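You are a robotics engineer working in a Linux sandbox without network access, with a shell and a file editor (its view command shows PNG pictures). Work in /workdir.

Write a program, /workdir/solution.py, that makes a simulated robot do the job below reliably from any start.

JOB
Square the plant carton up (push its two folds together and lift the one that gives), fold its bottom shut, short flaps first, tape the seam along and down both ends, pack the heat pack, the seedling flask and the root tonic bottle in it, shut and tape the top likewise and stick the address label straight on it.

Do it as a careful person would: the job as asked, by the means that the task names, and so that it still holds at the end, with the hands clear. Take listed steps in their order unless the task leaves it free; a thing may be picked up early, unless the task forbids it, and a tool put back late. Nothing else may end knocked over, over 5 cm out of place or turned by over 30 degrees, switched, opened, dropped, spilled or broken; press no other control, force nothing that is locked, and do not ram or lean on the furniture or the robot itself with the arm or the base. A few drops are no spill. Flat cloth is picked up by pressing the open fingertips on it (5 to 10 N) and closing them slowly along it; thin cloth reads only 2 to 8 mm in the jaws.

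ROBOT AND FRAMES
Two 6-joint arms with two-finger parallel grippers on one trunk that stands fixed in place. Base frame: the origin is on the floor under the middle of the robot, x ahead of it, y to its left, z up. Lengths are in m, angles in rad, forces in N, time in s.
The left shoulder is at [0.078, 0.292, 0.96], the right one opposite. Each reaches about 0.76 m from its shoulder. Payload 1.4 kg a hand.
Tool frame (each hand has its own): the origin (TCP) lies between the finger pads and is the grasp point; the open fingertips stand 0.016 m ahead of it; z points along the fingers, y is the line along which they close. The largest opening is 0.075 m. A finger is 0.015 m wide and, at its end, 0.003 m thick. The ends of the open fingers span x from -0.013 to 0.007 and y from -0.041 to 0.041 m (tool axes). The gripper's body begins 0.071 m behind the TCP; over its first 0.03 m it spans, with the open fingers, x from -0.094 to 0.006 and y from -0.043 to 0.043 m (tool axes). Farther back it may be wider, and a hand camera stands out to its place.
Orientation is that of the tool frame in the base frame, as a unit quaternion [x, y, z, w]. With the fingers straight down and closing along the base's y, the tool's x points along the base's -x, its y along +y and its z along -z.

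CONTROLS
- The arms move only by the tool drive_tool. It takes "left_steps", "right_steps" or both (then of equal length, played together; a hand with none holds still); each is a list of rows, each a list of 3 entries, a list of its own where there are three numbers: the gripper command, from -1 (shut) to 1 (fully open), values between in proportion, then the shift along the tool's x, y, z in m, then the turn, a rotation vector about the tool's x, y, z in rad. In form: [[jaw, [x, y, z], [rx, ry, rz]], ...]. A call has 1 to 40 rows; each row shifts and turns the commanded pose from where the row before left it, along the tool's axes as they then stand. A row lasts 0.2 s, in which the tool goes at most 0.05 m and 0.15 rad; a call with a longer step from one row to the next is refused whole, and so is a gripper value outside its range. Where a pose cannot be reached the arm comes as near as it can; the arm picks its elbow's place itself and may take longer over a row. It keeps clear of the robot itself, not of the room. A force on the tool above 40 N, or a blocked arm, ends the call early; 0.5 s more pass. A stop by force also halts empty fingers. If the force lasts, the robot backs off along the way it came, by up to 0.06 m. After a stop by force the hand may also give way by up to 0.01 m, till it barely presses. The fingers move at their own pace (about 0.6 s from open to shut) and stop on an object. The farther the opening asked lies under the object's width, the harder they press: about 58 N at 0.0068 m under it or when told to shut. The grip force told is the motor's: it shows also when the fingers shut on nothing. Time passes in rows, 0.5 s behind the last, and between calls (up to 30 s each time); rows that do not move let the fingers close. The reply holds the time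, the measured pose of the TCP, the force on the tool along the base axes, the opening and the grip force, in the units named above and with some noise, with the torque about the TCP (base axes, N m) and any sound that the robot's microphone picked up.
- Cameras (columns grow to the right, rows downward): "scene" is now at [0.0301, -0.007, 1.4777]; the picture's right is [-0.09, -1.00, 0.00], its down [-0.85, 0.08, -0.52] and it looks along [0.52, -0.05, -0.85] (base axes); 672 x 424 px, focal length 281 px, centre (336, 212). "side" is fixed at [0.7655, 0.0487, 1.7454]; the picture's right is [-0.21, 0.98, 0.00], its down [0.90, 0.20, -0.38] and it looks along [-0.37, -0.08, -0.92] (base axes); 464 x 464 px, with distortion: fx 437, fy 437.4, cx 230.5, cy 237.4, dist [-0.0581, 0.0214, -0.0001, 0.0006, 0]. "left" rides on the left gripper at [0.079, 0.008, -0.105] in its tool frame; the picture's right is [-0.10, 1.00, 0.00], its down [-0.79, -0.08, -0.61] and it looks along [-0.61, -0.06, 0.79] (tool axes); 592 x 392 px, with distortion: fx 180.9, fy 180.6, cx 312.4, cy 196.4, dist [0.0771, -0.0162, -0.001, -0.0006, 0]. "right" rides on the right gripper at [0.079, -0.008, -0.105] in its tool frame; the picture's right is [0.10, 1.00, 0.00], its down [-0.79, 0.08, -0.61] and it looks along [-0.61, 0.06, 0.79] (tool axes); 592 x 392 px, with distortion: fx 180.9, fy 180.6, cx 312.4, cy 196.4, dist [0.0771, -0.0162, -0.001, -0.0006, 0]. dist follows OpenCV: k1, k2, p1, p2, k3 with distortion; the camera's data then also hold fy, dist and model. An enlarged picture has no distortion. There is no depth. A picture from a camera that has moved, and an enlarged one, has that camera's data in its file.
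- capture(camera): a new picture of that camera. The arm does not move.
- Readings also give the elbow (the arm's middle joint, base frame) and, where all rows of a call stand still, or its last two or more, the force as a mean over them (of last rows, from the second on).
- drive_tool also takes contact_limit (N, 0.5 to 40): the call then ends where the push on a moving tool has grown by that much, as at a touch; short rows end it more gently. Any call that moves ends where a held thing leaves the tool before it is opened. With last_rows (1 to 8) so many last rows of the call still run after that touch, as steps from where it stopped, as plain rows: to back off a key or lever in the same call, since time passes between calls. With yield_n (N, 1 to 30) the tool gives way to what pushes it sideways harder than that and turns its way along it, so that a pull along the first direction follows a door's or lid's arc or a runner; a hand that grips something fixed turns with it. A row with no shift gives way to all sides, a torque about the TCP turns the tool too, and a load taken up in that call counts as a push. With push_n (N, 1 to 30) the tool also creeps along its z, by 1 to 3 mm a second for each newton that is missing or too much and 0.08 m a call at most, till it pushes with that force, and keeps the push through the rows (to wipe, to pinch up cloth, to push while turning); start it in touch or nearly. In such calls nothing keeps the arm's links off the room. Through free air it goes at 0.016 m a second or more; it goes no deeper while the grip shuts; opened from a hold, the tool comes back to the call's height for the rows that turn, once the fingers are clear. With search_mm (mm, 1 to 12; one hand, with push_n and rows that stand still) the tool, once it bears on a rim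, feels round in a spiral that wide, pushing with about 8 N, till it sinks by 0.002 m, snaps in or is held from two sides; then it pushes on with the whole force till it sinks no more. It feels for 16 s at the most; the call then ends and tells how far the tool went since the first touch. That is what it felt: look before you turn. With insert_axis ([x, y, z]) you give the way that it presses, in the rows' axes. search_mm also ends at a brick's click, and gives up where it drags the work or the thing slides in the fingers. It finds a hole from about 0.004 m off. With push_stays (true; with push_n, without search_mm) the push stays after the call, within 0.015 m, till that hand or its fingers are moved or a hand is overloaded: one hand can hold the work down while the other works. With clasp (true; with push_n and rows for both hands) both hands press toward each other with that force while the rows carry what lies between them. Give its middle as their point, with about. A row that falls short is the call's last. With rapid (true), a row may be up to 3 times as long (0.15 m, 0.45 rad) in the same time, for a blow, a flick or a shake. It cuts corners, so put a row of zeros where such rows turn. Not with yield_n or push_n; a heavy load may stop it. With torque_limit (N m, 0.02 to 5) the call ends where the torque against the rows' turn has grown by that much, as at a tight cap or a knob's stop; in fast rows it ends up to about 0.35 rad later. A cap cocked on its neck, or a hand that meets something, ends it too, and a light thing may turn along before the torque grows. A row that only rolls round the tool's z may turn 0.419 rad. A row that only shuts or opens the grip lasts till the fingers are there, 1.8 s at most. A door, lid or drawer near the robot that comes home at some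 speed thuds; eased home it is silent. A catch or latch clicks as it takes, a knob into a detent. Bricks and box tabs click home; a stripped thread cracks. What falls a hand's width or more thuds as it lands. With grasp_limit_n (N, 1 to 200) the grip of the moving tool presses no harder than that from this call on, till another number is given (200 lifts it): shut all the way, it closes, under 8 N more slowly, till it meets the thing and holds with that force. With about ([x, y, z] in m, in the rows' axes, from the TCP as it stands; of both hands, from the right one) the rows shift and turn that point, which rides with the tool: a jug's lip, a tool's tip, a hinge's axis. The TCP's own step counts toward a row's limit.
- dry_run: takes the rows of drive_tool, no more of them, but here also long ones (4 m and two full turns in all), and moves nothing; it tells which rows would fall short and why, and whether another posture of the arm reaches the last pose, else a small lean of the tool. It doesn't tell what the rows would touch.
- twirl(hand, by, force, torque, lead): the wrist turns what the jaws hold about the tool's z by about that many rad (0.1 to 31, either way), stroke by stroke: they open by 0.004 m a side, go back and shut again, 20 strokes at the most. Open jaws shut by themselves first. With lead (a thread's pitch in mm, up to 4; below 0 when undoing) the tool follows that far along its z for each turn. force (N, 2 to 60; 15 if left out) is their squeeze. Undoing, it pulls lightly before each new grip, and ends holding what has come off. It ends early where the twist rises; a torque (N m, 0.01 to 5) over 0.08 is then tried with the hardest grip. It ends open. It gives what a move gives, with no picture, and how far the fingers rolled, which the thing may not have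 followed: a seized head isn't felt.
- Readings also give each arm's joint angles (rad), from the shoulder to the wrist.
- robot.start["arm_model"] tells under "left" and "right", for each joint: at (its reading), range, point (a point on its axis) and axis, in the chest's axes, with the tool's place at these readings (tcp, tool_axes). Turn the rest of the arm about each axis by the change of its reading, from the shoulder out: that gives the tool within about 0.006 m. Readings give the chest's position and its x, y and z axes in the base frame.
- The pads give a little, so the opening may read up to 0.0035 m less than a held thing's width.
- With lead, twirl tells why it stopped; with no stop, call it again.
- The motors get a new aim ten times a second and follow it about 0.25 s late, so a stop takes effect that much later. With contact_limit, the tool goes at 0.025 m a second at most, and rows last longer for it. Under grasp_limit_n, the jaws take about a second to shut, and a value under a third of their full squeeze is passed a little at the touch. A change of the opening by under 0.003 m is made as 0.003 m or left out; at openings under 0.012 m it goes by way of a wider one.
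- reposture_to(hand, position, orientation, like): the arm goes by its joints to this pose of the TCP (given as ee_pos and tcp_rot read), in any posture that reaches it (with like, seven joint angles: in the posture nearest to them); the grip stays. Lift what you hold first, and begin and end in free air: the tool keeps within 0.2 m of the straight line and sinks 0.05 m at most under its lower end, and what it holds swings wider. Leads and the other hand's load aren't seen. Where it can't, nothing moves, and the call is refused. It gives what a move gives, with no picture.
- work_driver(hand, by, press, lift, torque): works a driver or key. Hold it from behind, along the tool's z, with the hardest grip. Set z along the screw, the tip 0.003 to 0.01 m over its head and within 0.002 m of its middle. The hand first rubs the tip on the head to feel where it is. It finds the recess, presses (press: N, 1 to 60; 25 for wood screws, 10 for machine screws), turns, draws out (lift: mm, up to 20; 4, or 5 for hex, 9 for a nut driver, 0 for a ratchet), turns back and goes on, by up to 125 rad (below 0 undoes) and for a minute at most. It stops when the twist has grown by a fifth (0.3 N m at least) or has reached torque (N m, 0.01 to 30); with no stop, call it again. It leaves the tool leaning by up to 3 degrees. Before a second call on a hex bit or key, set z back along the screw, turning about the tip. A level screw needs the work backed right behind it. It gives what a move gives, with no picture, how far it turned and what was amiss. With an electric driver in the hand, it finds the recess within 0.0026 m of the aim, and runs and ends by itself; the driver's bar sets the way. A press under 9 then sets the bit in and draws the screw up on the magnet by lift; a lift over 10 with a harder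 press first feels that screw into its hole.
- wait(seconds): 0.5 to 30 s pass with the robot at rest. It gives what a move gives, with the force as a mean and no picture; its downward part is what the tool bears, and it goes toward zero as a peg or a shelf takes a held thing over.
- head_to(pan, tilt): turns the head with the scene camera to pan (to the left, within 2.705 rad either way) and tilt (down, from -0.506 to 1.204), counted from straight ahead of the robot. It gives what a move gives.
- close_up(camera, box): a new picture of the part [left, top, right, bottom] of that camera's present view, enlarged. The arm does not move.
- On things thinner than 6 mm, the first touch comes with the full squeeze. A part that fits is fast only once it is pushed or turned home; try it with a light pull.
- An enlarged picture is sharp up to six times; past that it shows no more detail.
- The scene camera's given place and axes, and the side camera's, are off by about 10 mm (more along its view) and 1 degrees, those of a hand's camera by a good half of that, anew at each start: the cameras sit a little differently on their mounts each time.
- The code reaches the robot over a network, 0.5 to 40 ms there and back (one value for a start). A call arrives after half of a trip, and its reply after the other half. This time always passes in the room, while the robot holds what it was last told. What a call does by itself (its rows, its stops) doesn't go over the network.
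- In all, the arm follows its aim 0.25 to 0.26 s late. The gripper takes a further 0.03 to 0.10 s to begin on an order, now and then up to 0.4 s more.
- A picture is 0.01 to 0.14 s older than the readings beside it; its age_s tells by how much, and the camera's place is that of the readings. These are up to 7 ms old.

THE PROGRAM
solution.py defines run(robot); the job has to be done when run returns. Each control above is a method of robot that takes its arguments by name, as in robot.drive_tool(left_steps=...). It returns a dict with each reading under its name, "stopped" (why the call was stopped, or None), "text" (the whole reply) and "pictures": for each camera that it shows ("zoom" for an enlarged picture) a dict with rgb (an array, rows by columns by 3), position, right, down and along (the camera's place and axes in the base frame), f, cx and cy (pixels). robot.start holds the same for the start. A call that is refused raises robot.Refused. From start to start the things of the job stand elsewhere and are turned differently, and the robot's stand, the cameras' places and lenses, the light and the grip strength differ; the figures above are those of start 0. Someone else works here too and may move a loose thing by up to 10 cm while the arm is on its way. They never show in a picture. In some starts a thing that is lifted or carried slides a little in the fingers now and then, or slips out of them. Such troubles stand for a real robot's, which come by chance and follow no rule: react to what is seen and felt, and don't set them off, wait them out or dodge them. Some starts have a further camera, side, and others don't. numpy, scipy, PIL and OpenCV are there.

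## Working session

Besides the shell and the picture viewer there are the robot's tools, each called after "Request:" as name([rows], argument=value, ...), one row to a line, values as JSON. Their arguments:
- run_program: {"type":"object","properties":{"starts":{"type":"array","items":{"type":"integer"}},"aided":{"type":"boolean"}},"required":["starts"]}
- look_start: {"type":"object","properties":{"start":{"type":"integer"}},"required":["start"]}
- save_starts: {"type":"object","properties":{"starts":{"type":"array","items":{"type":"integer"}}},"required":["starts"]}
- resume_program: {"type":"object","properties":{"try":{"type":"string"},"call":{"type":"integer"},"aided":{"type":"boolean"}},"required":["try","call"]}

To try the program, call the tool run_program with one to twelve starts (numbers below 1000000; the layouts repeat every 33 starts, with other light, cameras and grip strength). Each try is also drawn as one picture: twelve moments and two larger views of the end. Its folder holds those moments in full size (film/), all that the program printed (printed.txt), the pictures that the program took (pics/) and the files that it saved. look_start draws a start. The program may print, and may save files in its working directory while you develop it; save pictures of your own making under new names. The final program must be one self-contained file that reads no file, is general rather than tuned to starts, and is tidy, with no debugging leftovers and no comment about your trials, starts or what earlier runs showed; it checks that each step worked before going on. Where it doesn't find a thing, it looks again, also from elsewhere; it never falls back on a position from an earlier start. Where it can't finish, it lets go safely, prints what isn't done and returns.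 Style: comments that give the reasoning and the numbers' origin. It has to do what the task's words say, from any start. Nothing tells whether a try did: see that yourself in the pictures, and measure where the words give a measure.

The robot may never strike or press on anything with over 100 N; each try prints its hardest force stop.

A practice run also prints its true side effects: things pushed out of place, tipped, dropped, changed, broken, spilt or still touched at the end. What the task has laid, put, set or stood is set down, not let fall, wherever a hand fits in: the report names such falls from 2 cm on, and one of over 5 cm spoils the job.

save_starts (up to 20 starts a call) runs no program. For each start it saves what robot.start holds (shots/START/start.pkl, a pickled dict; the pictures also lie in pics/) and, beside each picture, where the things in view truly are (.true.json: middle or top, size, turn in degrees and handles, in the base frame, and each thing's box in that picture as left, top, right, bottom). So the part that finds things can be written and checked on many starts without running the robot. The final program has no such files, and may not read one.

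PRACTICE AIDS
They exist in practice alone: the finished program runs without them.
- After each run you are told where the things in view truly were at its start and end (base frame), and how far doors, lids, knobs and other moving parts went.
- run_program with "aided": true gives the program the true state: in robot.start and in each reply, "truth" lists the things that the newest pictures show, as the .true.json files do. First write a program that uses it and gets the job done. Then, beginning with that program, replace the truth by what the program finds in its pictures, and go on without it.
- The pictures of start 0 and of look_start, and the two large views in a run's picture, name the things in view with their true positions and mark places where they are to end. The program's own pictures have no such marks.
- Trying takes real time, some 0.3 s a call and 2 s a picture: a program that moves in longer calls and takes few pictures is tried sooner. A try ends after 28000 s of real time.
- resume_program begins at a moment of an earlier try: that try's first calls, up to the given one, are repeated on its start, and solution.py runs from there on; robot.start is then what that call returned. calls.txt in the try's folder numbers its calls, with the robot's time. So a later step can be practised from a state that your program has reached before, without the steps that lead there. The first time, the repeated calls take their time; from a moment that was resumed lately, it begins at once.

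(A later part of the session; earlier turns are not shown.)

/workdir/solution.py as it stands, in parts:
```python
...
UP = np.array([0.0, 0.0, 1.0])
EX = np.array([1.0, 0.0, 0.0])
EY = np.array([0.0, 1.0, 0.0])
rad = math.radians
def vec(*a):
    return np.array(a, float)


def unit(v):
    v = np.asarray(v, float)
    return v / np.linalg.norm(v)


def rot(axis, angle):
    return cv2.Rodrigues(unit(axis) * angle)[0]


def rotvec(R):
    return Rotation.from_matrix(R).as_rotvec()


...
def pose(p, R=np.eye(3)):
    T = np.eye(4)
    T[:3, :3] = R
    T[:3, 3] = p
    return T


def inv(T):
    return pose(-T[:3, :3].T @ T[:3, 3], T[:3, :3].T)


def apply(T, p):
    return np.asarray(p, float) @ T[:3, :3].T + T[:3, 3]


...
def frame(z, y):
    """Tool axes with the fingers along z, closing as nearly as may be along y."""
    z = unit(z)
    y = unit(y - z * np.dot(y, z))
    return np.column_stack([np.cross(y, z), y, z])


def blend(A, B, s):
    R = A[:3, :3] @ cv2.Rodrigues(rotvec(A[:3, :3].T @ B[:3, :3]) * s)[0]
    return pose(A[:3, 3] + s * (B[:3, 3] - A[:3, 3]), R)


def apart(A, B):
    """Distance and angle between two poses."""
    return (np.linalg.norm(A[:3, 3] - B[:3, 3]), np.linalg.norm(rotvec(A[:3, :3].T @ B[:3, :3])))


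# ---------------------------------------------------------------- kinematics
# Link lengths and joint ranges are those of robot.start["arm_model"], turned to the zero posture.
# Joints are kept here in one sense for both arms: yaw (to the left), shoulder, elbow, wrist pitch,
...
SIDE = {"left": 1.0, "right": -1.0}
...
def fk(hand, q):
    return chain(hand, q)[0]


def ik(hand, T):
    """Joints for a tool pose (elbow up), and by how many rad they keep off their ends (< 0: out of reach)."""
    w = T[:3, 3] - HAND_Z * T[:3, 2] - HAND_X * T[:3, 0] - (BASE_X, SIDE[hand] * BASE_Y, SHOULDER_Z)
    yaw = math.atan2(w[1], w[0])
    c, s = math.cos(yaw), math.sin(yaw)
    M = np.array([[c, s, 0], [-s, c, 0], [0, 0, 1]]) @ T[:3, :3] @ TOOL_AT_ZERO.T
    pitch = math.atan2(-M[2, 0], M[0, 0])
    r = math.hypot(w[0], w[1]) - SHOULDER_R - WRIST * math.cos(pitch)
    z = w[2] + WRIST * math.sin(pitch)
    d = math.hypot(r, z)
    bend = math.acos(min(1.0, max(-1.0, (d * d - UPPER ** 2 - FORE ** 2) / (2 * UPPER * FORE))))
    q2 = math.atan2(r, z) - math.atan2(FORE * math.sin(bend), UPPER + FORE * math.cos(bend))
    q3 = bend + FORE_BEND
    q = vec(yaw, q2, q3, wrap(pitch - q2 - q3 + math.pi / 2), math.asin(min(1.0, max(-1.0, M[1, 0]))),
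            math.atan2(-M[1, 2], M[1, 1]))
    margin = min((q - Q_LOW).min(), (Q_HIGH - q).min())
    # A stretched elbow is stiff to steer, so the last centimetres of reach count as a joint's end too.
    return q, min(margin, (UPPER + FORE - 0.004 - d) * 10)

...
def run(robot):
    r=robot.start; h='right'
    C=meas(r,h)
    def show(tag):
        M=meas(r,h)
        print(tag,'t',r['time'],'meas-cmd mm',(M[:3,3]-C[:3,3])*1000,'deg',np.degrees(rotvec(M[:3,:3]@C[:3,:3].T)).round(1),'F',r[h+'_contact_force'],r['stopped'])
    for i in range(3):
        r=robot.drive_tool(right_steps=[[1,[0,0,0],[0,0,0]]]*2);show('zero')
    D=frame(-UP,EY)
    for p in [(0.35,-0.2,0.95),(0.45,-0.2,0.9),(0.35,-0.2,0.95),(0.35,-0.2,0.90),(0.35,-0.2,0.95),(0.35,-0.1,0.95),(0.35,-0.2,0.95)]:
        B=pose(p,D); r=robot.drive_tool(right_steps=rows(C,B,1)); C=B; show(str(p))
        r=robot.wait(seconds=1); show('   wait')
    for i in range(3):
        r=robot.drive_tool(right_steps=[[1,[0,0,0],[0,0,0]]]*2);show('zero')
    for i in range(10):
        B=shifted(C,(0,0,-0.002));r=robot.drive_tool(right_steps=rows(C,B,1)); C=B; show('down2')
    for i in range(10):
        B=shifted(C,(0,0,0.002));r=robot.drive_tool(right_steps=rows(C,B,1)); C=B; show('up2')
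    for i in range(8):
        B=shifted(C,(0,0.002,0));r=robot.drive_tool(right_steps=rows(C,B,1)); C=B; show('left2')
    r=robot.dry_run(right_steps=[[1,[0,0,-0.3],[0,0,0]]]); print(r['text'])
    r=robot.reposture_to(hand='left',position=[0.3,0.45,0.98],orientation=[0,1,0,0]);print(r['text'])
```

View /tmp/a.png

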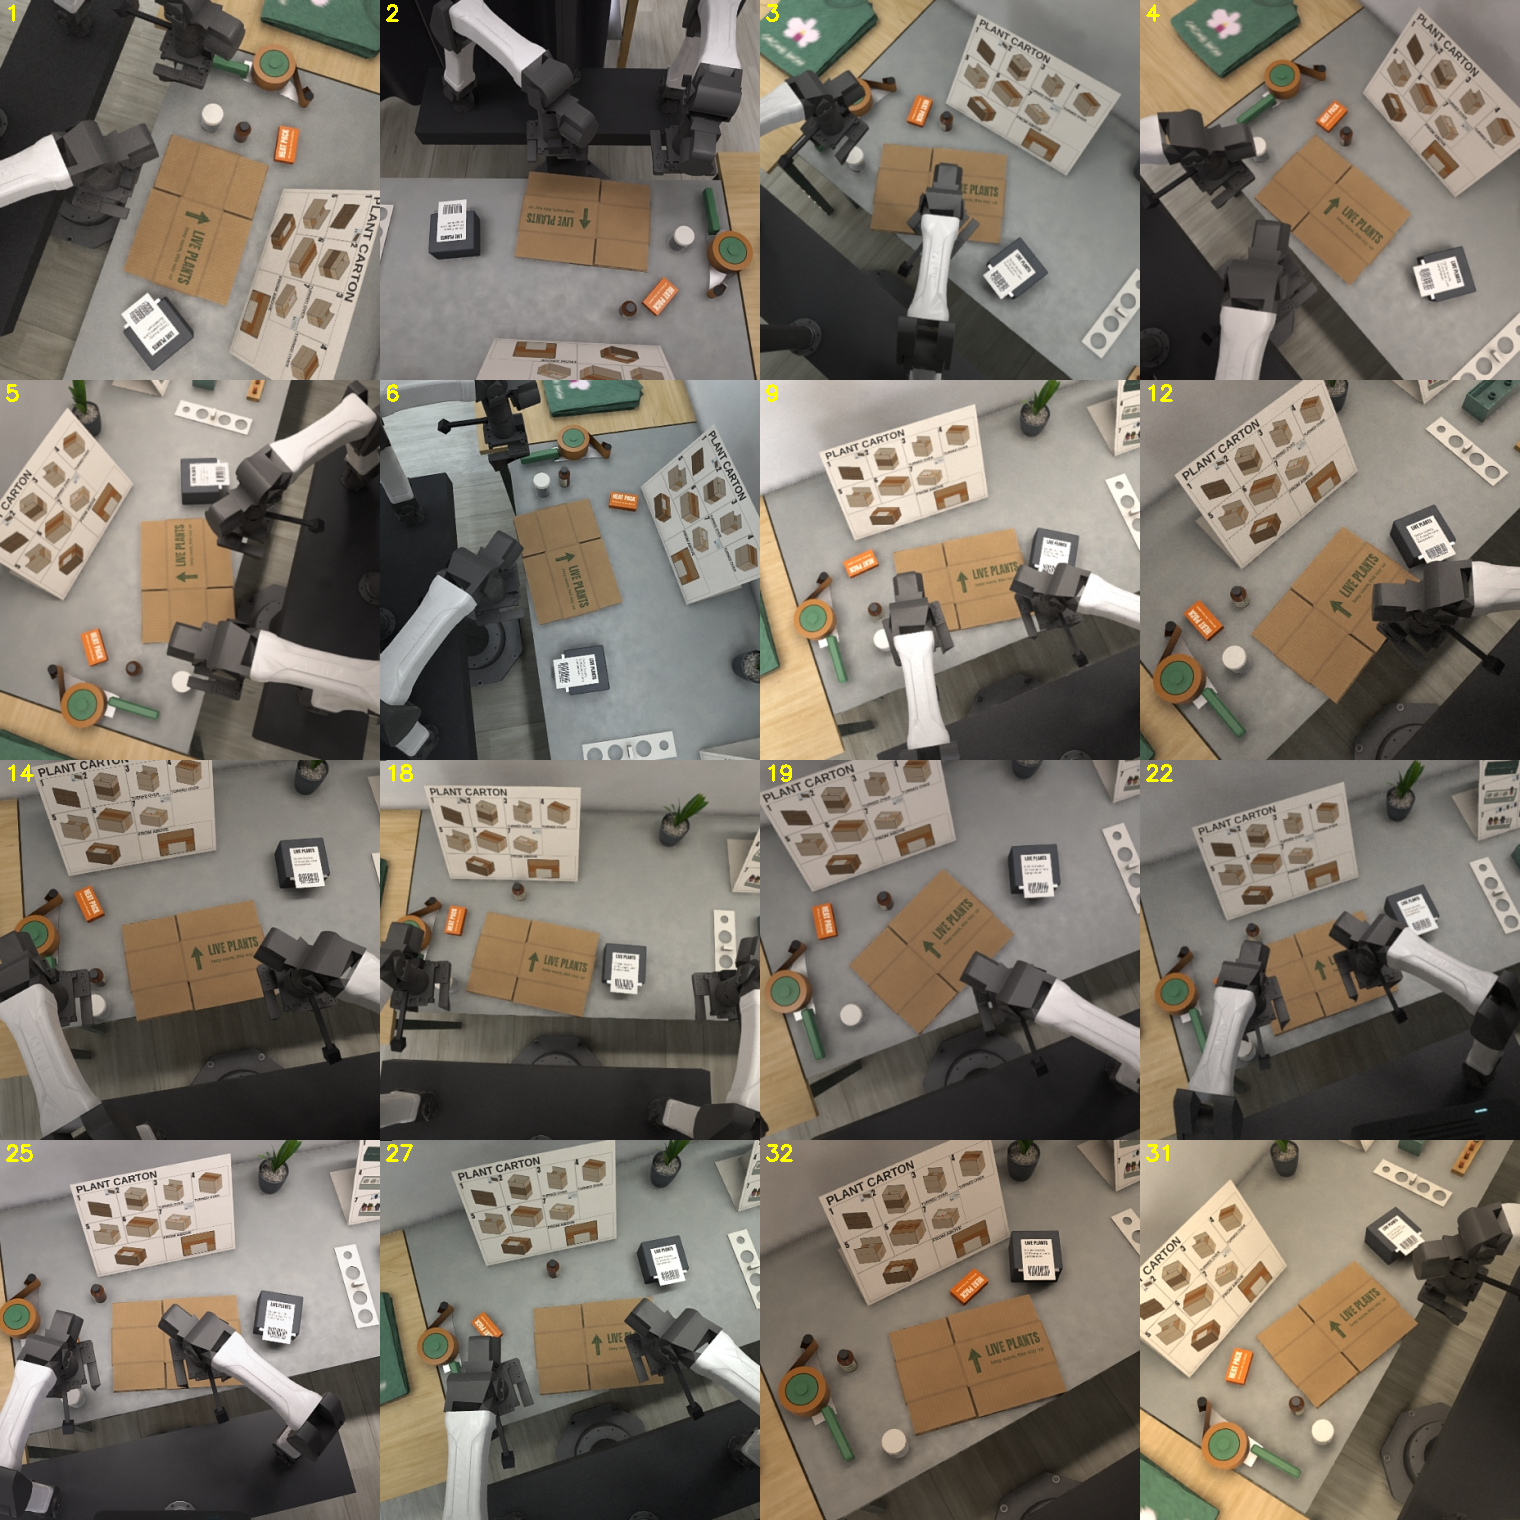

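```bash
cd /workdir; cat > src/b_rig.py <<'E'

# ------------------------------------------------------------------- motion

HANDS = ("left", "right")
OPEN, SHUT = 1.0, -1.0
MAX_OPENING = 0.075


class Failed(Exception):
    """A step did not work and cannot be put right."""


def jaw_for(width):
    return float(np.clip(2 * width / MAX_OPENING - 1, -1, 1))


def line(A, B, step=0.03, turn=0.12):
    """Poses from A (left out) to B, no more than step (m) and turn (rad) apart."""
    d, a = apart(A, B)
    n = max(1, math.ceil(max(d / step, a / turn) - 1e-6))
    return [blend(A, B, (i + 1) / n) for i in range(n)]


def through(A, ways, step=0.03, turn=0.12):
    out = []
    for B in ways:
        out += line(A, B, step, turn)
        A = B
    return out


class Rig:
    """The two arms, driven by poses in the base frame.

    drive_tool's rows count from the commanded pose, which the robot does not tell, so it is tracked here.
    """

    def __init__(self, robot):
        self.robot = robot
        self.reply = robot.start
        self.cmd = {h: self.read(h) for h in HANDS}
        self.jaw = {h: jaw_for(self.opening(h)) for h in HANDS}

    def call(self, name, **args):
        reply = getattr(self.robot, name)(**args)
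        if "left_ee_pos" in reply:
            self.reply = reply
        return reply

    def read(self, hand):
        return pose(self.reply[hand + "_ee_pos"], Rotation.from_quat(self.reply[hand + "_tcp_rot"]).as_matrix())

    def joints(self, hand):
        return ik(hand, self.read(hand))[0]

    def opening(self, hand):
        return self.reply[hand + "_opening"]

    def force(self, hand):
        return np.array(self.reply[hand + "_contact_force"])

    def play(self, paths, **options):
        """Run one row for each pose of each hand's path. Returns why it stopped early, or None."""
        n = max(len(p) for p in paths.values())
        paths = {h: list(p) + [p[-1]] * (n - len(p)) for h, p in paths.items()}
        for first in range(0, n, 40):
            steps = {}
            for hand, path in paths.items():
                rows = []
                for T in path[first:first + 40]:
                    D = inv(self.cmd[hand]) @ T
                    rows.append([self.jaw[hand], D[:3, 3].tolist(), rotvec(D[:3, :3]).tolist()])
                    self.cmd[hand] = T
                steps[hand + "_steps"] = rows
            reply = self.call("drive_tool", **steps, **options)
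            why = reply["stopped"] or ("out of reach" if "out of reach" in reply["text"] else None)
            if why:
                for hand in paths:
                    self.cmd[hand] = self.read(hand)
                return why
        return None

    def move(self, hand, *ways, step=0.03, turn=0.12, **options):
        return self.play({hand: through(self.cmd[hand], ways, step, turn)}, **options)

    def move_both(self, goals, step=0.03, turn=0.12, **options):
        n = max(len(line(self.cmd[h], T, step, turn)) for h, T in goals.items())
        return self.play({h: [blend(self.cmd[h], T, (i + 1) / n) for i in range(n)] for h, T in goals.items()},
                         **options)

    def arc(self, hand, T):
        """The path to T that is straight in the joints; unlike a straight line it never leaves their range."""
        a, b = ik(hand, self.cmd[hand])[0], ik(hand, T)[0]
        fine = [fk(hand, a + (b - a) * s) for s in np.linspace(0, 1, 21)]
        worst = np.max([apart(A, B) for A, B in zip(fine, fine[1:])], axis=0)
        n = max(1, math.ceil(20 * max(worst[0] / 0.04, worst[1] / 0.13)))
        return [fk(hand, a + (b - a) * (i + 1) / n) for i in range(n)]

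    def swing(self, goals):
        return self.play({h: self.arc(h, T) for h, T in goals.items()})

    def grip(self, hand, jaw, force=None):
        self.jaw[hand] = jaw
        options = {} if force is None else {"grasp_limit_n": force}
        self.play({hand: [self.cmd[hand]]}, **options)
        return self.opening(hand)

    def settle(self, hand, T, tolerance=0.0015, tries=4):
        """Joint friction leaves the tool up to 8 mm off its command: add what is missing until it reads T."""
        for _ in range(tries):
            M = self.read(hand)
            d, a = apart(M, T)
            if d < tolerance and a < rad(1):
                break
            C = self.cmd[hand]
            goal = pose(C[:3, 3] + 0.8 * (T[:3, 3] - M[:3, 3]), blend(np.eye(4), T @ inv(M), 0.6)[:3, :3] @ C[:3, :3])
            if self.move(hand, goal):
                break

    def picture(self, camera, box=None):
        if box is None:
            return self.call("capture", camera=camera)["pictures"][camera]
        return self.call("close_up", camera=camera, box=[int(round(v)) for v in box])["pictures"]["zoom"]

E
cat > src/dev.py <<'E'

import pickle, sys, time as _time
np.set_printoptions(precision=4,suppress=True,linewidth=170)
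_LOG=open('log.txt','w')
_REC=[]
def log(*a):
    print(*a,file=_LOG); _LOG.flush()
_call=Rig.call
def _c(self,name,**args):
    r=_call(self,name,**args)
    _REC.append(dict(n=len(_REC)+1,name=name,args=args,cmd=dict(self.cmd),r={k:v for k,v in r.items() if k!='pictures'},last={k:v for k,v in self.reply.items() if k not in('pictures','arm_model','truth','text')},
        pics={c:{a:b for a,b in p.items() if a!='rgb'} for c,p in r['pictures'].items()}))
    if r['stopped'] or 'out of reach' in r['text']:
        log('  !! call',len(_REC),name,r['stopped'],[l for l in r['text'].split('\n') if 'reach' in l])
    return r
Rig.call=_c
def st(rig,tag,hands=HANDS):
    for h in hands:
        M=rig.read(h);C=rig.cmd[h]
        log('[%d]'%len(_REC),tag,h[0],'p',M[:3,3].round(3),'m-c',((M[:3,3]-C[:3,3])*1000).round(0),'a%.1f'%math.degrees(apart(M,C)[1]),'F',rig.force(h),'op %.4f'%rig.opening(h))
def truth(rig,keys=None):
    for r in _REC[::-1]:
        if 'truth' in r['r']: return {t['name']:t for t in r['r']['truth']}
    return {t['name']:t for t in rig.robot.start['truth']}
def tr(rig,tag=''):
    t=truth(rig)
    c=t.get('plant carton',{})
    log('   T',tag,c.get('centre'),c.get('yaw'),c.get('tilt'),{k.replace('plant carton ',''):v['now'] for k,v in t.items() if 'now' in v})
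def dump():
    pickle.dump(_REC,open('rec.pkl','wb'))
def zoom_at(rig,cam,p,half,name=None):
    """close-up of a fixed camera round base point p"""
    c=rig.robot.start['pictures'][cam] if not hasattr(rig,'_c'+cam) else getattr(rig,'_c'+cam)
    d=np.array(p)-c['position'];z=d@c['along'];u=c['cx']+c['f']*(d@c['right'])/z;v=c['cy']+c['f']*(d@c['down'])/z
    r=c['f']*half/z;H,W=c['rgb'].shape[:2];rx=r*W/H
    box=[max(0,u-rx),max(0,v-r),min(W,u+rx),min(H,v+r)]
    pic=rig.picture(cam,box)
    if name: cv2.imwrite(name+'.png',pic['rgb'][:,:,::-1])
    return pic
def snap(rig,name,p=(0.42,0.03,0.82),half=0.22,cams=('scene','side')):
    ims=[]
    for cam in cams:
        try:
            if cam in HANDS: im=rig.picture(cam)['rgb']
            else: im=zoom_at(rig,cam,p,half)['rgb']
        except Exception as e:
            log('snap',cam,e); continue
        ims.append(cv2.resize(im,(im.shape[1]*424//im.shape[0],424),interpolation=cv2.INTER_AREA))
    im=np.hstack(ims)[:,:,::-1].copy()
    cv2.putText(im,name+' [%d]'%len(_REC),(5,18),0,0.6,(0,255,255),2)
    cv2.imwrite('s_%03d_%s.png'%(len(_REC),name),im)
def run(robot):
    rig=Rig(robot)
    try: main(rig)
    except Exception:
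        import traceback; log(traceback.format_exc()); print('EXC')
    finally: dump()
E
cat > mk <<'E'
#!/bin/bash
# usage: mk exp/file.py  -> dev solution.py
cd /workdir; cat src/[a-c]_*.py $(ls src/[e-y]_*.py 2>/dev/null) src/dev.py "$@" > solution.py; python3 -m py_compile solution.py
E
cat > last <<'E'
#!/bin/bash
ls -d /workdir/runs/* | sort -t/ -k4 -n | tail -${1:-1}
E
cat > mont <<'E'
#!/usr/bin/env python3
# mont cols width files... -> /tmp/a.png
import sys,cv2,numpy as np
cols=int(sys.argv[1]);W=int(sys.argv[2]);fs=sys.argv[3:]
ims=[cv2.imread(f) for f in fs]
ims=[cv2.resize(i,(W,i.shape[0]*W//i.shape[1]),interpolation=cv2.INTER_AREA) for i in ims]
H=max(i.shape[0] for i in ims);rows=(len(ims)+cols-1)//cols
o=np.zeros((rows*H,cols*W,3),np.uint8)
for k,i in enumerate(ims):
    o[k//cols*H:k//cols*H+i.shape[0],k%cols*W:(k%cols+1)*W]=i
    if not fs[k].split('/')[-1].startswith('s_'): cv2.putText(o,fs[k].split('/')[-1][:-4],(k%cols*W+4,k//cols*H+16),0,0.5,(0,255,255),1)
cv2.imwrite('/tmp/a.png',o)
E
chmod +x mk last mont
cat > exp/e2.py <<'E'
def aim(hand,target,cam_pos,roll=0):
    """tool pose such that the hand camera at cam_pos looks at target"""
    a=unit(np.array(target)-cam_pos)
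    Rc=np.column_stack([vec(0,1,0),vec(-0.79,0,-0.61),vec(-0.61,0,0.79)])
    best=None
    for ang in np.radians(np.arange(-180,180,10)):
        r=rot(a,ang)@unit(np.cross(a,vec(0.3,0.01,1)))
        R=np.column_stack([r,np.cross(a,r),a])@np.linalg.inv(Rc)
        u,_,vt=np.linalg.svd(R);R=u@vt@rot(EY,-0.5)
        T=pose(cam_pos-R@vec(0.079,0,-0.105),R);m=ik(hand,T)[1]
        if T[2,3]>0.86 and (best is None or m>best[0]): best=(m,T)
    return best
def main(rig):
    D=frame(-UP,EY)
    park={'left':fk('left',vec(0.9,0.1,1.6,1.2,0,0)),'right':fk('right',vec(-0.9,0.1,1.6,1.2,0,0))}
    rig.swing(park); st(rig,'park')
    rig.picture('scene'); zoom_at(rig,'scene',(0.45,0,0.74),0.17); zoom_at(rig,'side',(0.45,0,0.74),0.25)
    # tape gun views
    G=vec(0.60,0.39,0.77)
    for k,(p,tilt,yaw) in enumerate([((0.52,0.39,0.87),0.5,0),((0.56,0.30,0.86),0.4,-0.9),((0.56,0.48,0.86),0.4,0.9),((0.62,0.39,0.87),0.6,0),((0.58,0.33,0.86),0.3,1.2),((0.58,0.47,0.86),0.3,-1.0),((0.42,0.37,0.86),0.2,0)]):
        T=pose(p,rot(EY,-tilt)@rot(UP,yaw)@D); log(k,ik('left',T))
        if ik('left',T)[1]<0: continue
        rig.swing({'left':T}); c=rig.picture('left')
        for P,r in ((vec(0.635,0.395,0.77),0.06),(vec(0.5,0.38,0.77),0.13)):
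            d=P-c['position'];z=d@c['along'];u=c['cx']+c['f']*(d@c['right'])/z;v=c['cy']+c['f']*(d@c['down'])/z;r=c['f']*r/z
            try: rig.picture('left',[max(0,u-r*1.5),max(0,v-r),min(592,u+r*1.5),min(392,v+r)])
            except Exception as e: log(e)
    rig.swing({'left':park['left']})
    # calibration views over the carton
    rng=np.random.default_rng(0)
    for h in HANDS:
        n=0
        while n<12:
            s=SIDE[h]
            p=vec(rng.uniform(0.3,0.55),rng.uniform(-0.12,0.15),rng.uniform(0.88,1.02))
            z=unit(vec(rng.uniform(-0.3,0.8),-s*rng.uniform(-0.3,1.0),-1))
            T=pose(p,frame(z,rot(UP,rng.uniform(-1.5,1.5))@EY))
            if ik(h,T)[1]<0.1: continue
            cam=apply(T,(0.079,0,-0.105));al=T[:3,:3]@vec(-0.61,0,0.79)
            if unit(vec(0.476,-0.005,0.75)-cam)@(T[:3,:3]@vec(-0.2,0,0.98))<0.85: continue
            n+=1
            rig.swing({h:T}); rig.picture(h); zoom_at(rig,'scene',p,0.12)
        rig.swing({h:park[h]})
    # gripper views
    for k,R in enumerate([frame(-EY,EX),frame(-EY,UP),frame(EX,EY),frame(-EY,-EX)]):
        T=pose((0.35,0.0,1.05) if k!=2 else (0.55,0.2,1.05),R); log(ik('left',T))
        if ik('left',T)[1]<0: continue
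        rig.swing({'left':T}); zoom_at(rig,'scene',apply(T,(0,0,-0.09)),0.11,'grip%d'%k);zoom_at(rig,'side',apply(T,(0,0,-0.09)),0.15,'grips%d'%k)
E
./mk exp/e2.py
```

```text
(no output)
```

Request:
run_program(starts=[29], aided=true)

```text
start 29: the program ran to its end; ended at 113 s after 116 calls; force stops 0; side effects: none; picture: runs/006_start29/film.png
truly, at the start (base frame, m): plant carton middle [0.476, 0.07, 0.742], turned -90.0 degrees; heat pack middle [0.578, 0.255, 0.751], turned -3.0 degrees; plant carton inside top [0.426, 0.07, 0.818], turned -90.0 degrees; seedling flask middle [0.473, 0.247, 0.779], turned 43.0 degrees; root tonic bottle middle [0.648, 0.157, 0.781], turned 104.0 degrees; address label middle [0.513, -0.31, 0.815], turned -90.0 degrees; plant carton back bottom flap middle [0.382, -0.08, 0.751], turned to 0.0 degrees (shut 90.0, open 0.0); plant carton left bottom flap middle [0.386, 0.105, 0.748], turned to 0.0 degrees (shut 90.0, open 0.0); plant carton front bottom flap middle [0.382, 0.07, 0.742], turned to 0.0 degrees (shut 90.0, open 0.0); plant carton left wall middle [0.476, 0.105, 0.748], turned to 2.0 degrees (shut 90.0, open 0.0); green tape gun middle [0.507, 0.379, 0.769], turned 2.0 degrees; plant carton back wall middle [0.476, -0.08, 0.751], turned to 178.0 degrees (shut 90.0, open 0.0); plant carton left top flap middle [0.566, 0.105, 0.748], turned to 0.0 degrees (shut 90.0, open 0.0); plant carton front top flap middle [0.57, 0.07, 0.742], turned to 0.0 degrees (shut 90.0, open 0.0); plant carton back top flap middle [0.57, -0.08, 0.751], turned to 0.0 degrees (shut 90.0, open 0.0); label feeder middle [0.539, -0.31, 0.777], turned -90.0 degrees
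truly, at the end (base frame, m): plant carton middle [0.476, 0.07, 0.742], turned -90.0 degrees; heat pack middle [0.578, 0.255, 0.751], turned -3.0 degrees; plant carton inside top [0.426, 0.07, 0.818], turned -90.0 degrees; seedling flask middle [0.473, 0.247, 0.779], turned 43.0 degrees; root tonic bottle middle [0.648, 0.157, 0.781], turned 104.0 degrees; address label middle [0.513, -0.31, 0.815], turned -90.0 degrees; plant carton left top flap middle [0.566, 0.105, 0.748], turned to 0.0 degrees (shut 90.0, open 0.0); plant carton left wall middle [0.476, 0.105, 0.748], turned to 2.0 degrees (shut 90.0, open 0.0); plant carton front top flap middle [0.57, 0.07, 0.742], turned to 0.0 degrees (shut 90.0, open 0.0); green tape gun middle [0.507, 0.379, 0.769], turned 2.0 degrees; plant carton left bottom flap middle [0.386, 0.105, 0.748], turned to 0.0 degrees (shut 90.0, open 0.0); plant carton front bottom flap middle [0.382, 0.07, 0.742], turned to 0.0 degrees (shut 90.0, open 0.0); pot deck middle [0.518, -0.595, 0.754], turned -2.0 degrees; parts block middle [0.408, -0.82, 0.748], turned -90.0 degrees; carton leaflet middle [0.817, -0.01, 0.873], turned -90.0 degrees; plant carton back top flap middle [0.57, -0.08, 0.751], turned to 0.0 degrees (shut 90.0, open 0.0)
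truly, parts that move: plant carton back bottom flap turns from 90 (shut) to 0 (open) degrees: 0 at the start, 0 to 0 on the way, 0 at the end; plant carton left bottom flap turns from 90 (shut) to 0 (open) degrees: 0 at the start, 0 to 0 on the way, 0 at the end; plant carton front bottom flap turns from 90 (shut) to 0 (open) degrees: 0 at the start, 0 to 0 on the way, 0 at the end; plant carton left wall turns from 90 (shut) to 0 (open) degrees: 2 at the start, 2 to 2 on the way, 2 at the end; plant carton back wall turns from 90 (shut) to 0 (open) degrees: 178 at the start, 178 to 178 on the way, 178 at the end; plant carton left top flap turns from 90 (shut) to 0 (open) degrees: 0 at the start, 0 to 0 on the way, 0 at the end; plant carton front top flap turns from 90 (shut) to 0 (open) degrees: 0 at the start, 0 to 0 on the way, 0 at the end; plant carton back top flap turns from 90 (shut) to 0 (open) degrees: 0 at the start, 0 to 0 on the way, 0 at the end
```

```bash
cd $(/workdir/last); cat log.txt; ls . pics | grep -v json | tr '\n' ' '
```

```text
[1] park l p [0.254 0.545 1.004] m-c [-0.  1. -3.] a1.0 F [3.3 3.6 1.8] op 0.0749
[1] park r p [ 0.254 -0.545  1.004] m-c [ 0. -1. -3.] a0.9 F [ 0.3  1.5 -0.2] op 0.0749
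0 (array([ 0.2116,  0.5402,  1.6107,  0.5001, -0.1009,  0.1864]), np.float64(1.0358600021538007))
1 (array([-0.0747,  0.7021,  1.3881,  0.6523,  0.0291,  0.8312]), 0.7868270724358462)
2 (array([ 0.4359,  0.9234,  0.992 ,  0.8602, -0.1652, -0.4947]), 0.32029425187880156)
3 (array([ 0.1773,  0.8588,  1.1074,  0.5827, -0.0997,  0.1468]), 0.43745371857950244)
4 (array([ 0.1451,  0.8607,  1.1005,  0.8833, -0.0427, -1.0613]), 0.43009729001745267)
5 (array([ 0.2632,  0.9718,  0.887 ,  0.9926, -0.077 ,  1.2519]), 0.2274725205695005)
6 (array([ 0.1869,  0.4256,  1.7764,  0.7429, -0.0369,  0.1833]), np.float64(0.7930527134003))
(array([-0.432 ,  0.0344,  2.3173, -0.7809, -1.1388, -0.    ]), np.float64(0.39719589392444643))
(array([-0.4978,  0.0127,  2.5594, -1.0013, -1.073 ,  1.5708]), np.float64(0.46303964978294565))
(array([-0.2996,  0.1054,  2.2403, -0.7749,  0.2996, -0.    ]), np.float64(0.7611330183735112))
(array([-0.432 ,  0.3056,  2.4593, -1.1942, -1.1388, -3.1416]), np.float64(-1.082592653589793))
.: calls.txt film film.png grip0.png grip1.png grip2.png grips0.png grips1.png grips2.png log.txt pics printed.txt rec.pkl solution.py  pics: 000_left.png 000_right.png 000_scene.png 000_side.png 002_scene.png 003_zoom.png 004_zoom.png 006_left.png 007_zoom.png 008_zoom.png 010_left.png 011_zoom.png 012_zoom.png 015_left.png 016_zoom.png 017_zoom.png 019_left.png 020_zoom.png 021_zoom.png 023_left.png 024_zoom.png 025_zoom.png 028_left.png 029_zoom.png 030_zoom.png 032_left.png 033_zoom.png 034_zoom.png 038_left.png 039_zoom.png 041_left.png 042_zoom.png 045_left.png 046_zoom.png 048_left.png 049_zoom.png 051_left.png 052_zoom.png 055_left.png 056_zoom.png 058_left.png 059_zoom.png 062_left.png 063_zoom.png 065_left.png 066_zoom.png 068_left.png 069_zoom.png 072_left.png 073_zoom.png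 075_left.png 076_zoom.png 081_right.png 082_zoom.png 084_right.png 085_zoom.png 087_right.png 088_zoom.png 091_right.png 092_zoom.png 094_right.png 095_zoom.png 098_right.png 099_zoom.png 101_right.png 102_zoom.png 105_right.png 106_zoom.png 108_right.png 109_zoom.png 112_right.png 113_zoom.png 115_right.png 116_zoom.png 118_right.png 119_zoom.png 123_zoom.png 124_zoom.png 127_zoom.png 128_zoom.png 130_zoom.png 131_zoom.png 
```

```bash
cd $(/workdir/last); /workdir/mont 3 500 pics/{007,008,011,012,016,017,020,024,025,029,030,034}_zoom.png; cp /tmp/a.png /tmp/b.png; /workdir/mont 3 500 grip?.png grips?.png
```

```text
(no output)
```

View /tmp/b.png

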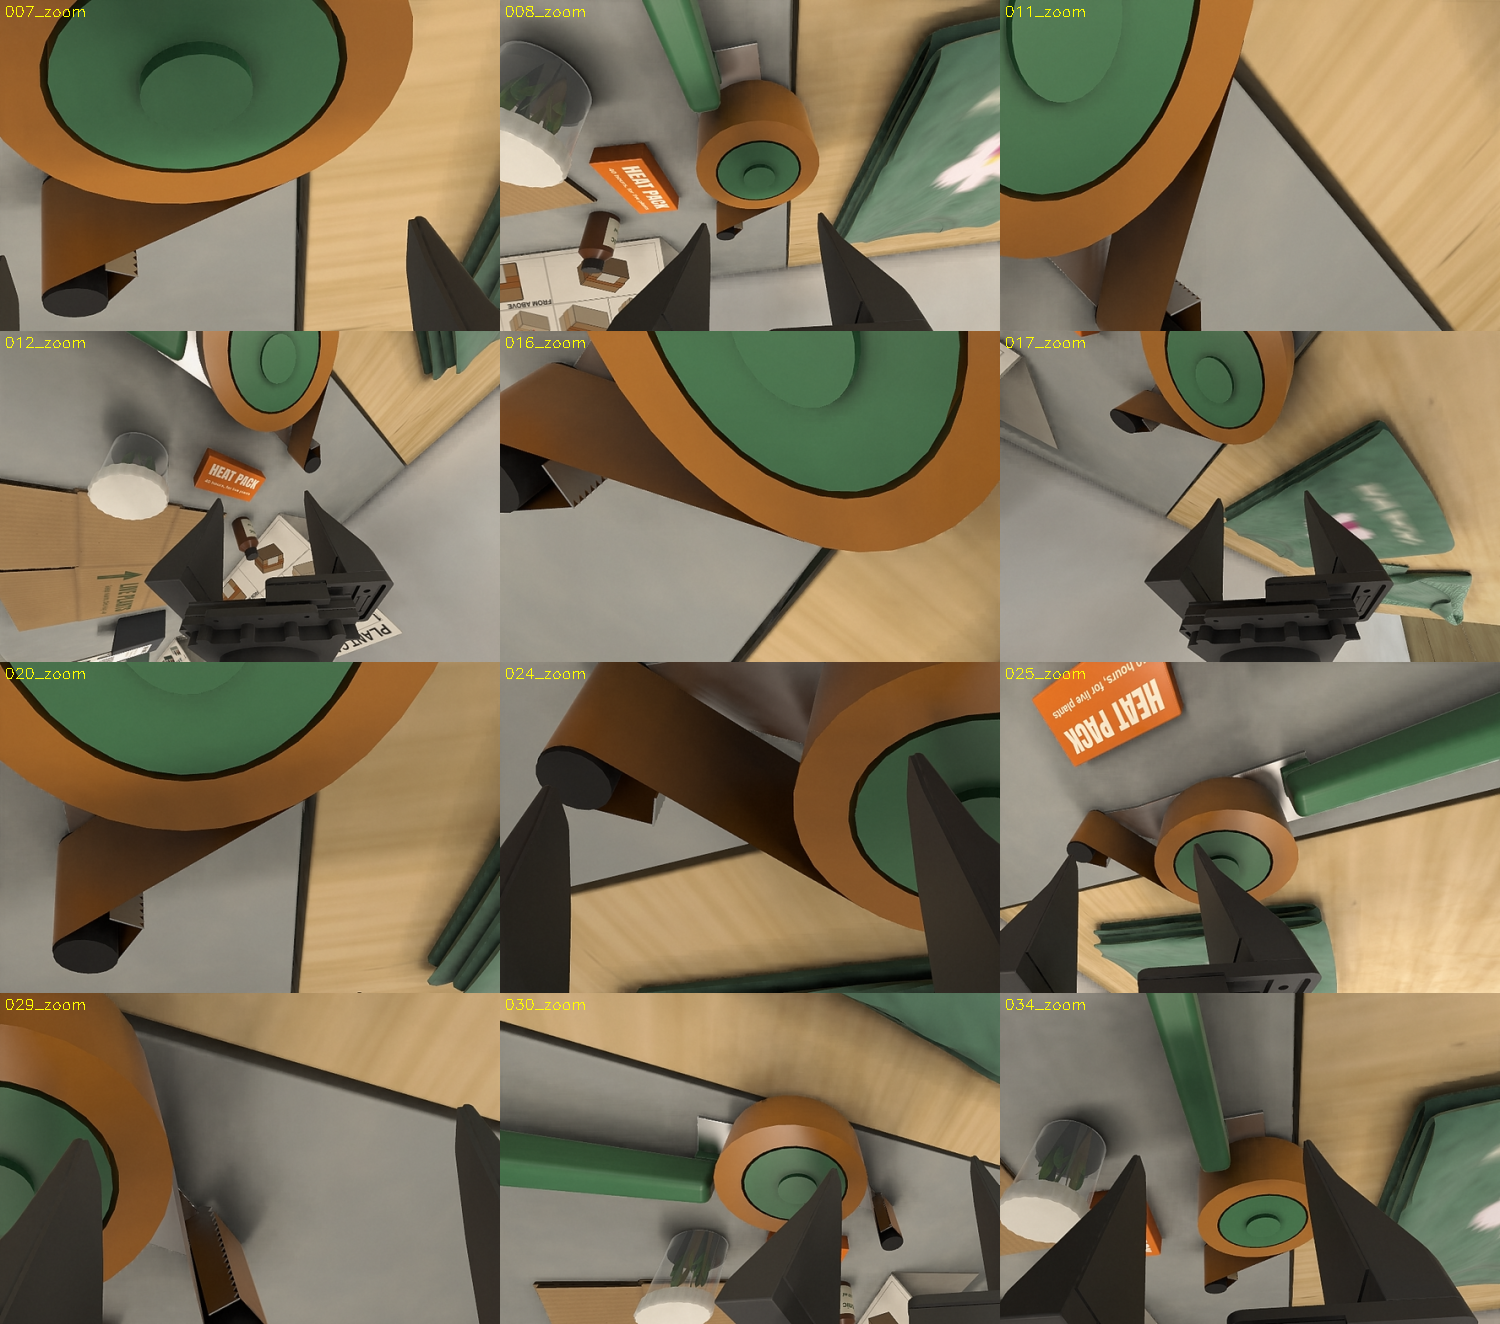

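View /tmp/a.png

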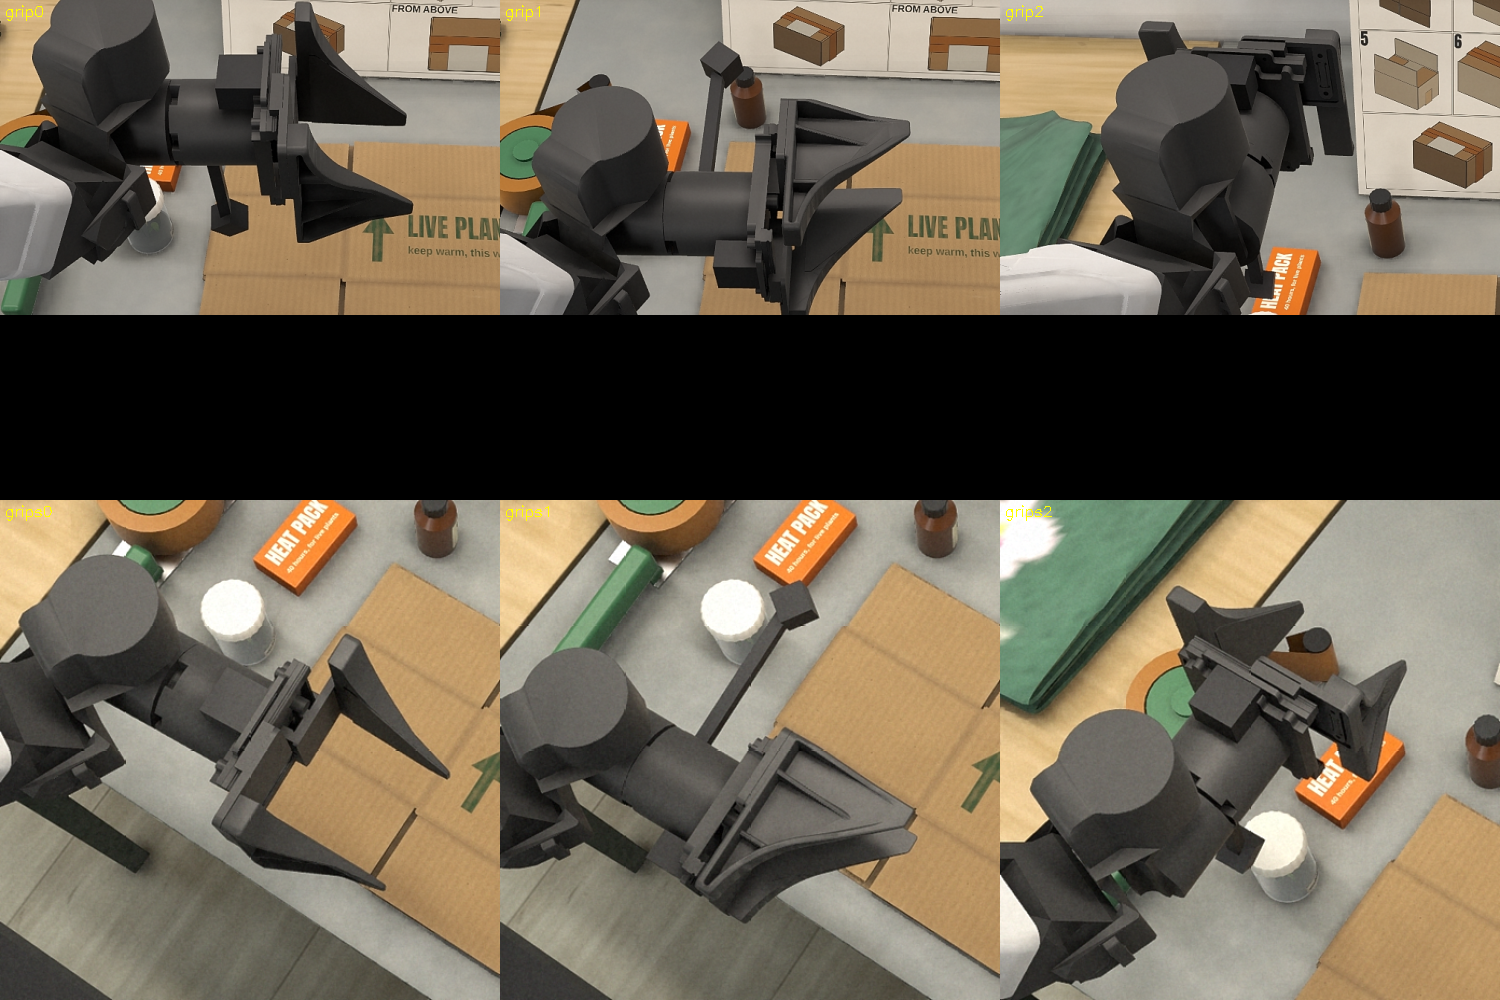

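```bash
cd /workdir; cat > src/c_see.py <<'E'

# ------------------------------------------------------------------- cameras

TABLE = 0.74            # height of the work top in the base frame


class View:
    """A picture with its camera: T holds the picture's right, down and along as columns."""

    def __init__(self, picture, T=None):
        self.rgb = picture["rgb"]
        if T is None:
            u, _, vt = np.linalg.svd(np.column_stack([picture["right"], picture["down"], picture["along"]]))
            T = pose(picture["position"], u @ vt)
        self.T = T
        self.f = vec(picture["f"], picture.get("fy", picture["f"]))
        self.c = vec(picture["cx"], picture["cy"]) - 0.5
        self.dist = np.array(picture["dist"], float) if picture.get("dist") is not None else None
        self.size = vec(self.rgb.shape[1], self.rgb.shape[0])

    def project(self, points, T=None):
        p = apply(inv(self.T if T is None else T), points)
        n = p[..., :2] / np.maximum(p[..., 2:], 1e-3)
        if self.dist is not None:
            k1, k2, p1, p2, _ = self.dist
            x, y = n[..., 0], n[..., 1]
            r2 = np.minimum(x * x + y * y, 4.0)
            k = 1 + k1 * r2 + k2 * r2 * r2
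            n = np.stack([x * k + 2 * p1 * x * y + p2 * (r2 + 2 * x * x),
                          y * k + p1 * (r2 + 2 * y * y) + 2 * p2 * x * y], -1)
        return n * self.f + self.c

    def rays(self, pixels):
        n = (np.asarray(pixels, float) - self.c) / self.f
        if self.dist is not None:
            n = cv2.undistortPoints(n.reshape(-1, 1, 2), np.eye(3), self.dist).reshape(n.shape)
        return np.concatenate([n, np.ones_like(n[..., :1])], -1) @ self.T[:3, :3].T

    def on_plane(self, pixels, z):
        d = self.rays(pixels)
        return self.T[:3, 3] + d * ((z - self.T[2, 3]) / d[..., 2:])

    def sample(self, image, points):
        """The image (this view's size) looked up at a grid of points in the base frame."""
        uv = self.project(points).astype(np.float32)
        return cv2.remap(image, uv[..., 0], uv[..., 1], cv2.INTER_LINEAR)

    def box_round(self, points, margin=0.1):
        uv = self.project(points)
        low, high = uv.min(0), uv.max(0)
        pad = margin * (high - low).max()
        return [*np.maximum(low - pad, 0), *np.minimum(high + pad, self.size)]

E
cat > tools.py <<'E'
import json,glob,pickle,os,sys
for f in sorted(glob.glob('/workdir/src/[a-c]_*.py'))+sorted(glob.glob('/workdir/src/[e-y]_*.py')): exec(compile(open(f).read(),f,'exec'))
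np.set_printoptions(precision=4,suppress=True,linewidth=170)
def lastrun(k=1): return sorted(glob.glob('/workdir/runs/*'),key=lambda s:int(s.split('/')[-1].split('_')[0]))[-k]
def rundir(n): return glob.glob('/workdir/runs/%03d_*'%n)[0]
def loadpic(f):
    d=json.load(open(f[:-4]+'.json')); d['rgb']=cv2.imread(f)[:,:,::-1].copy(); return d
def save(im,f='/tmp/a.png'): cv2.imwrite(f,im[:,:,::-1] if im.ndim==3 else im)
def ortho(v,x0,x1,y0,y1,z,res=0.0005,grid=0.05):
    xs=np.arange(x1,x0,-res);ys=np.arange(y1,y0,-res)
    P=np.stack(np.broadcast_arrays(xs[:,None],ys[None,:],z),-1)
    im=v.sample(v.rgb,P)
    if grid:
        for x in np.arange(math.ceil(x0/grid)*grid,x1,grid):
            r=int(round((x1-x)/res));cv2.line(im,(0,r),(im.shape[1],r),(0,255,255),1) if 0 else im.__setitem__((slice(r,r+1),slice(None,None,6)),(0,255,255));cv2.putText(im,'%.2f'%x,(0,r-2),0,0.4,(255,255,0),1)
        for y in np.arange(math.ceil(y0/grid)*grid,y1,grid):
            c=int(round((y1-y)/res));im[::6,c:c+1]=(0,255,255);cv2.putText(im,'%.2f'%y,(c+2,12),0,0.4,(255,255,0),1)
    return im
E
python3 - <<'E'
exec(open('/workdir/tools.py').read())
R=rundir(6)
v=View(loadpic(R+'/pics/003_zoom.png'))
save(ortho(v,0.31,0.64,-0.23,0.22,0.752,0.0004))
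E
```

```text
(no output)
```

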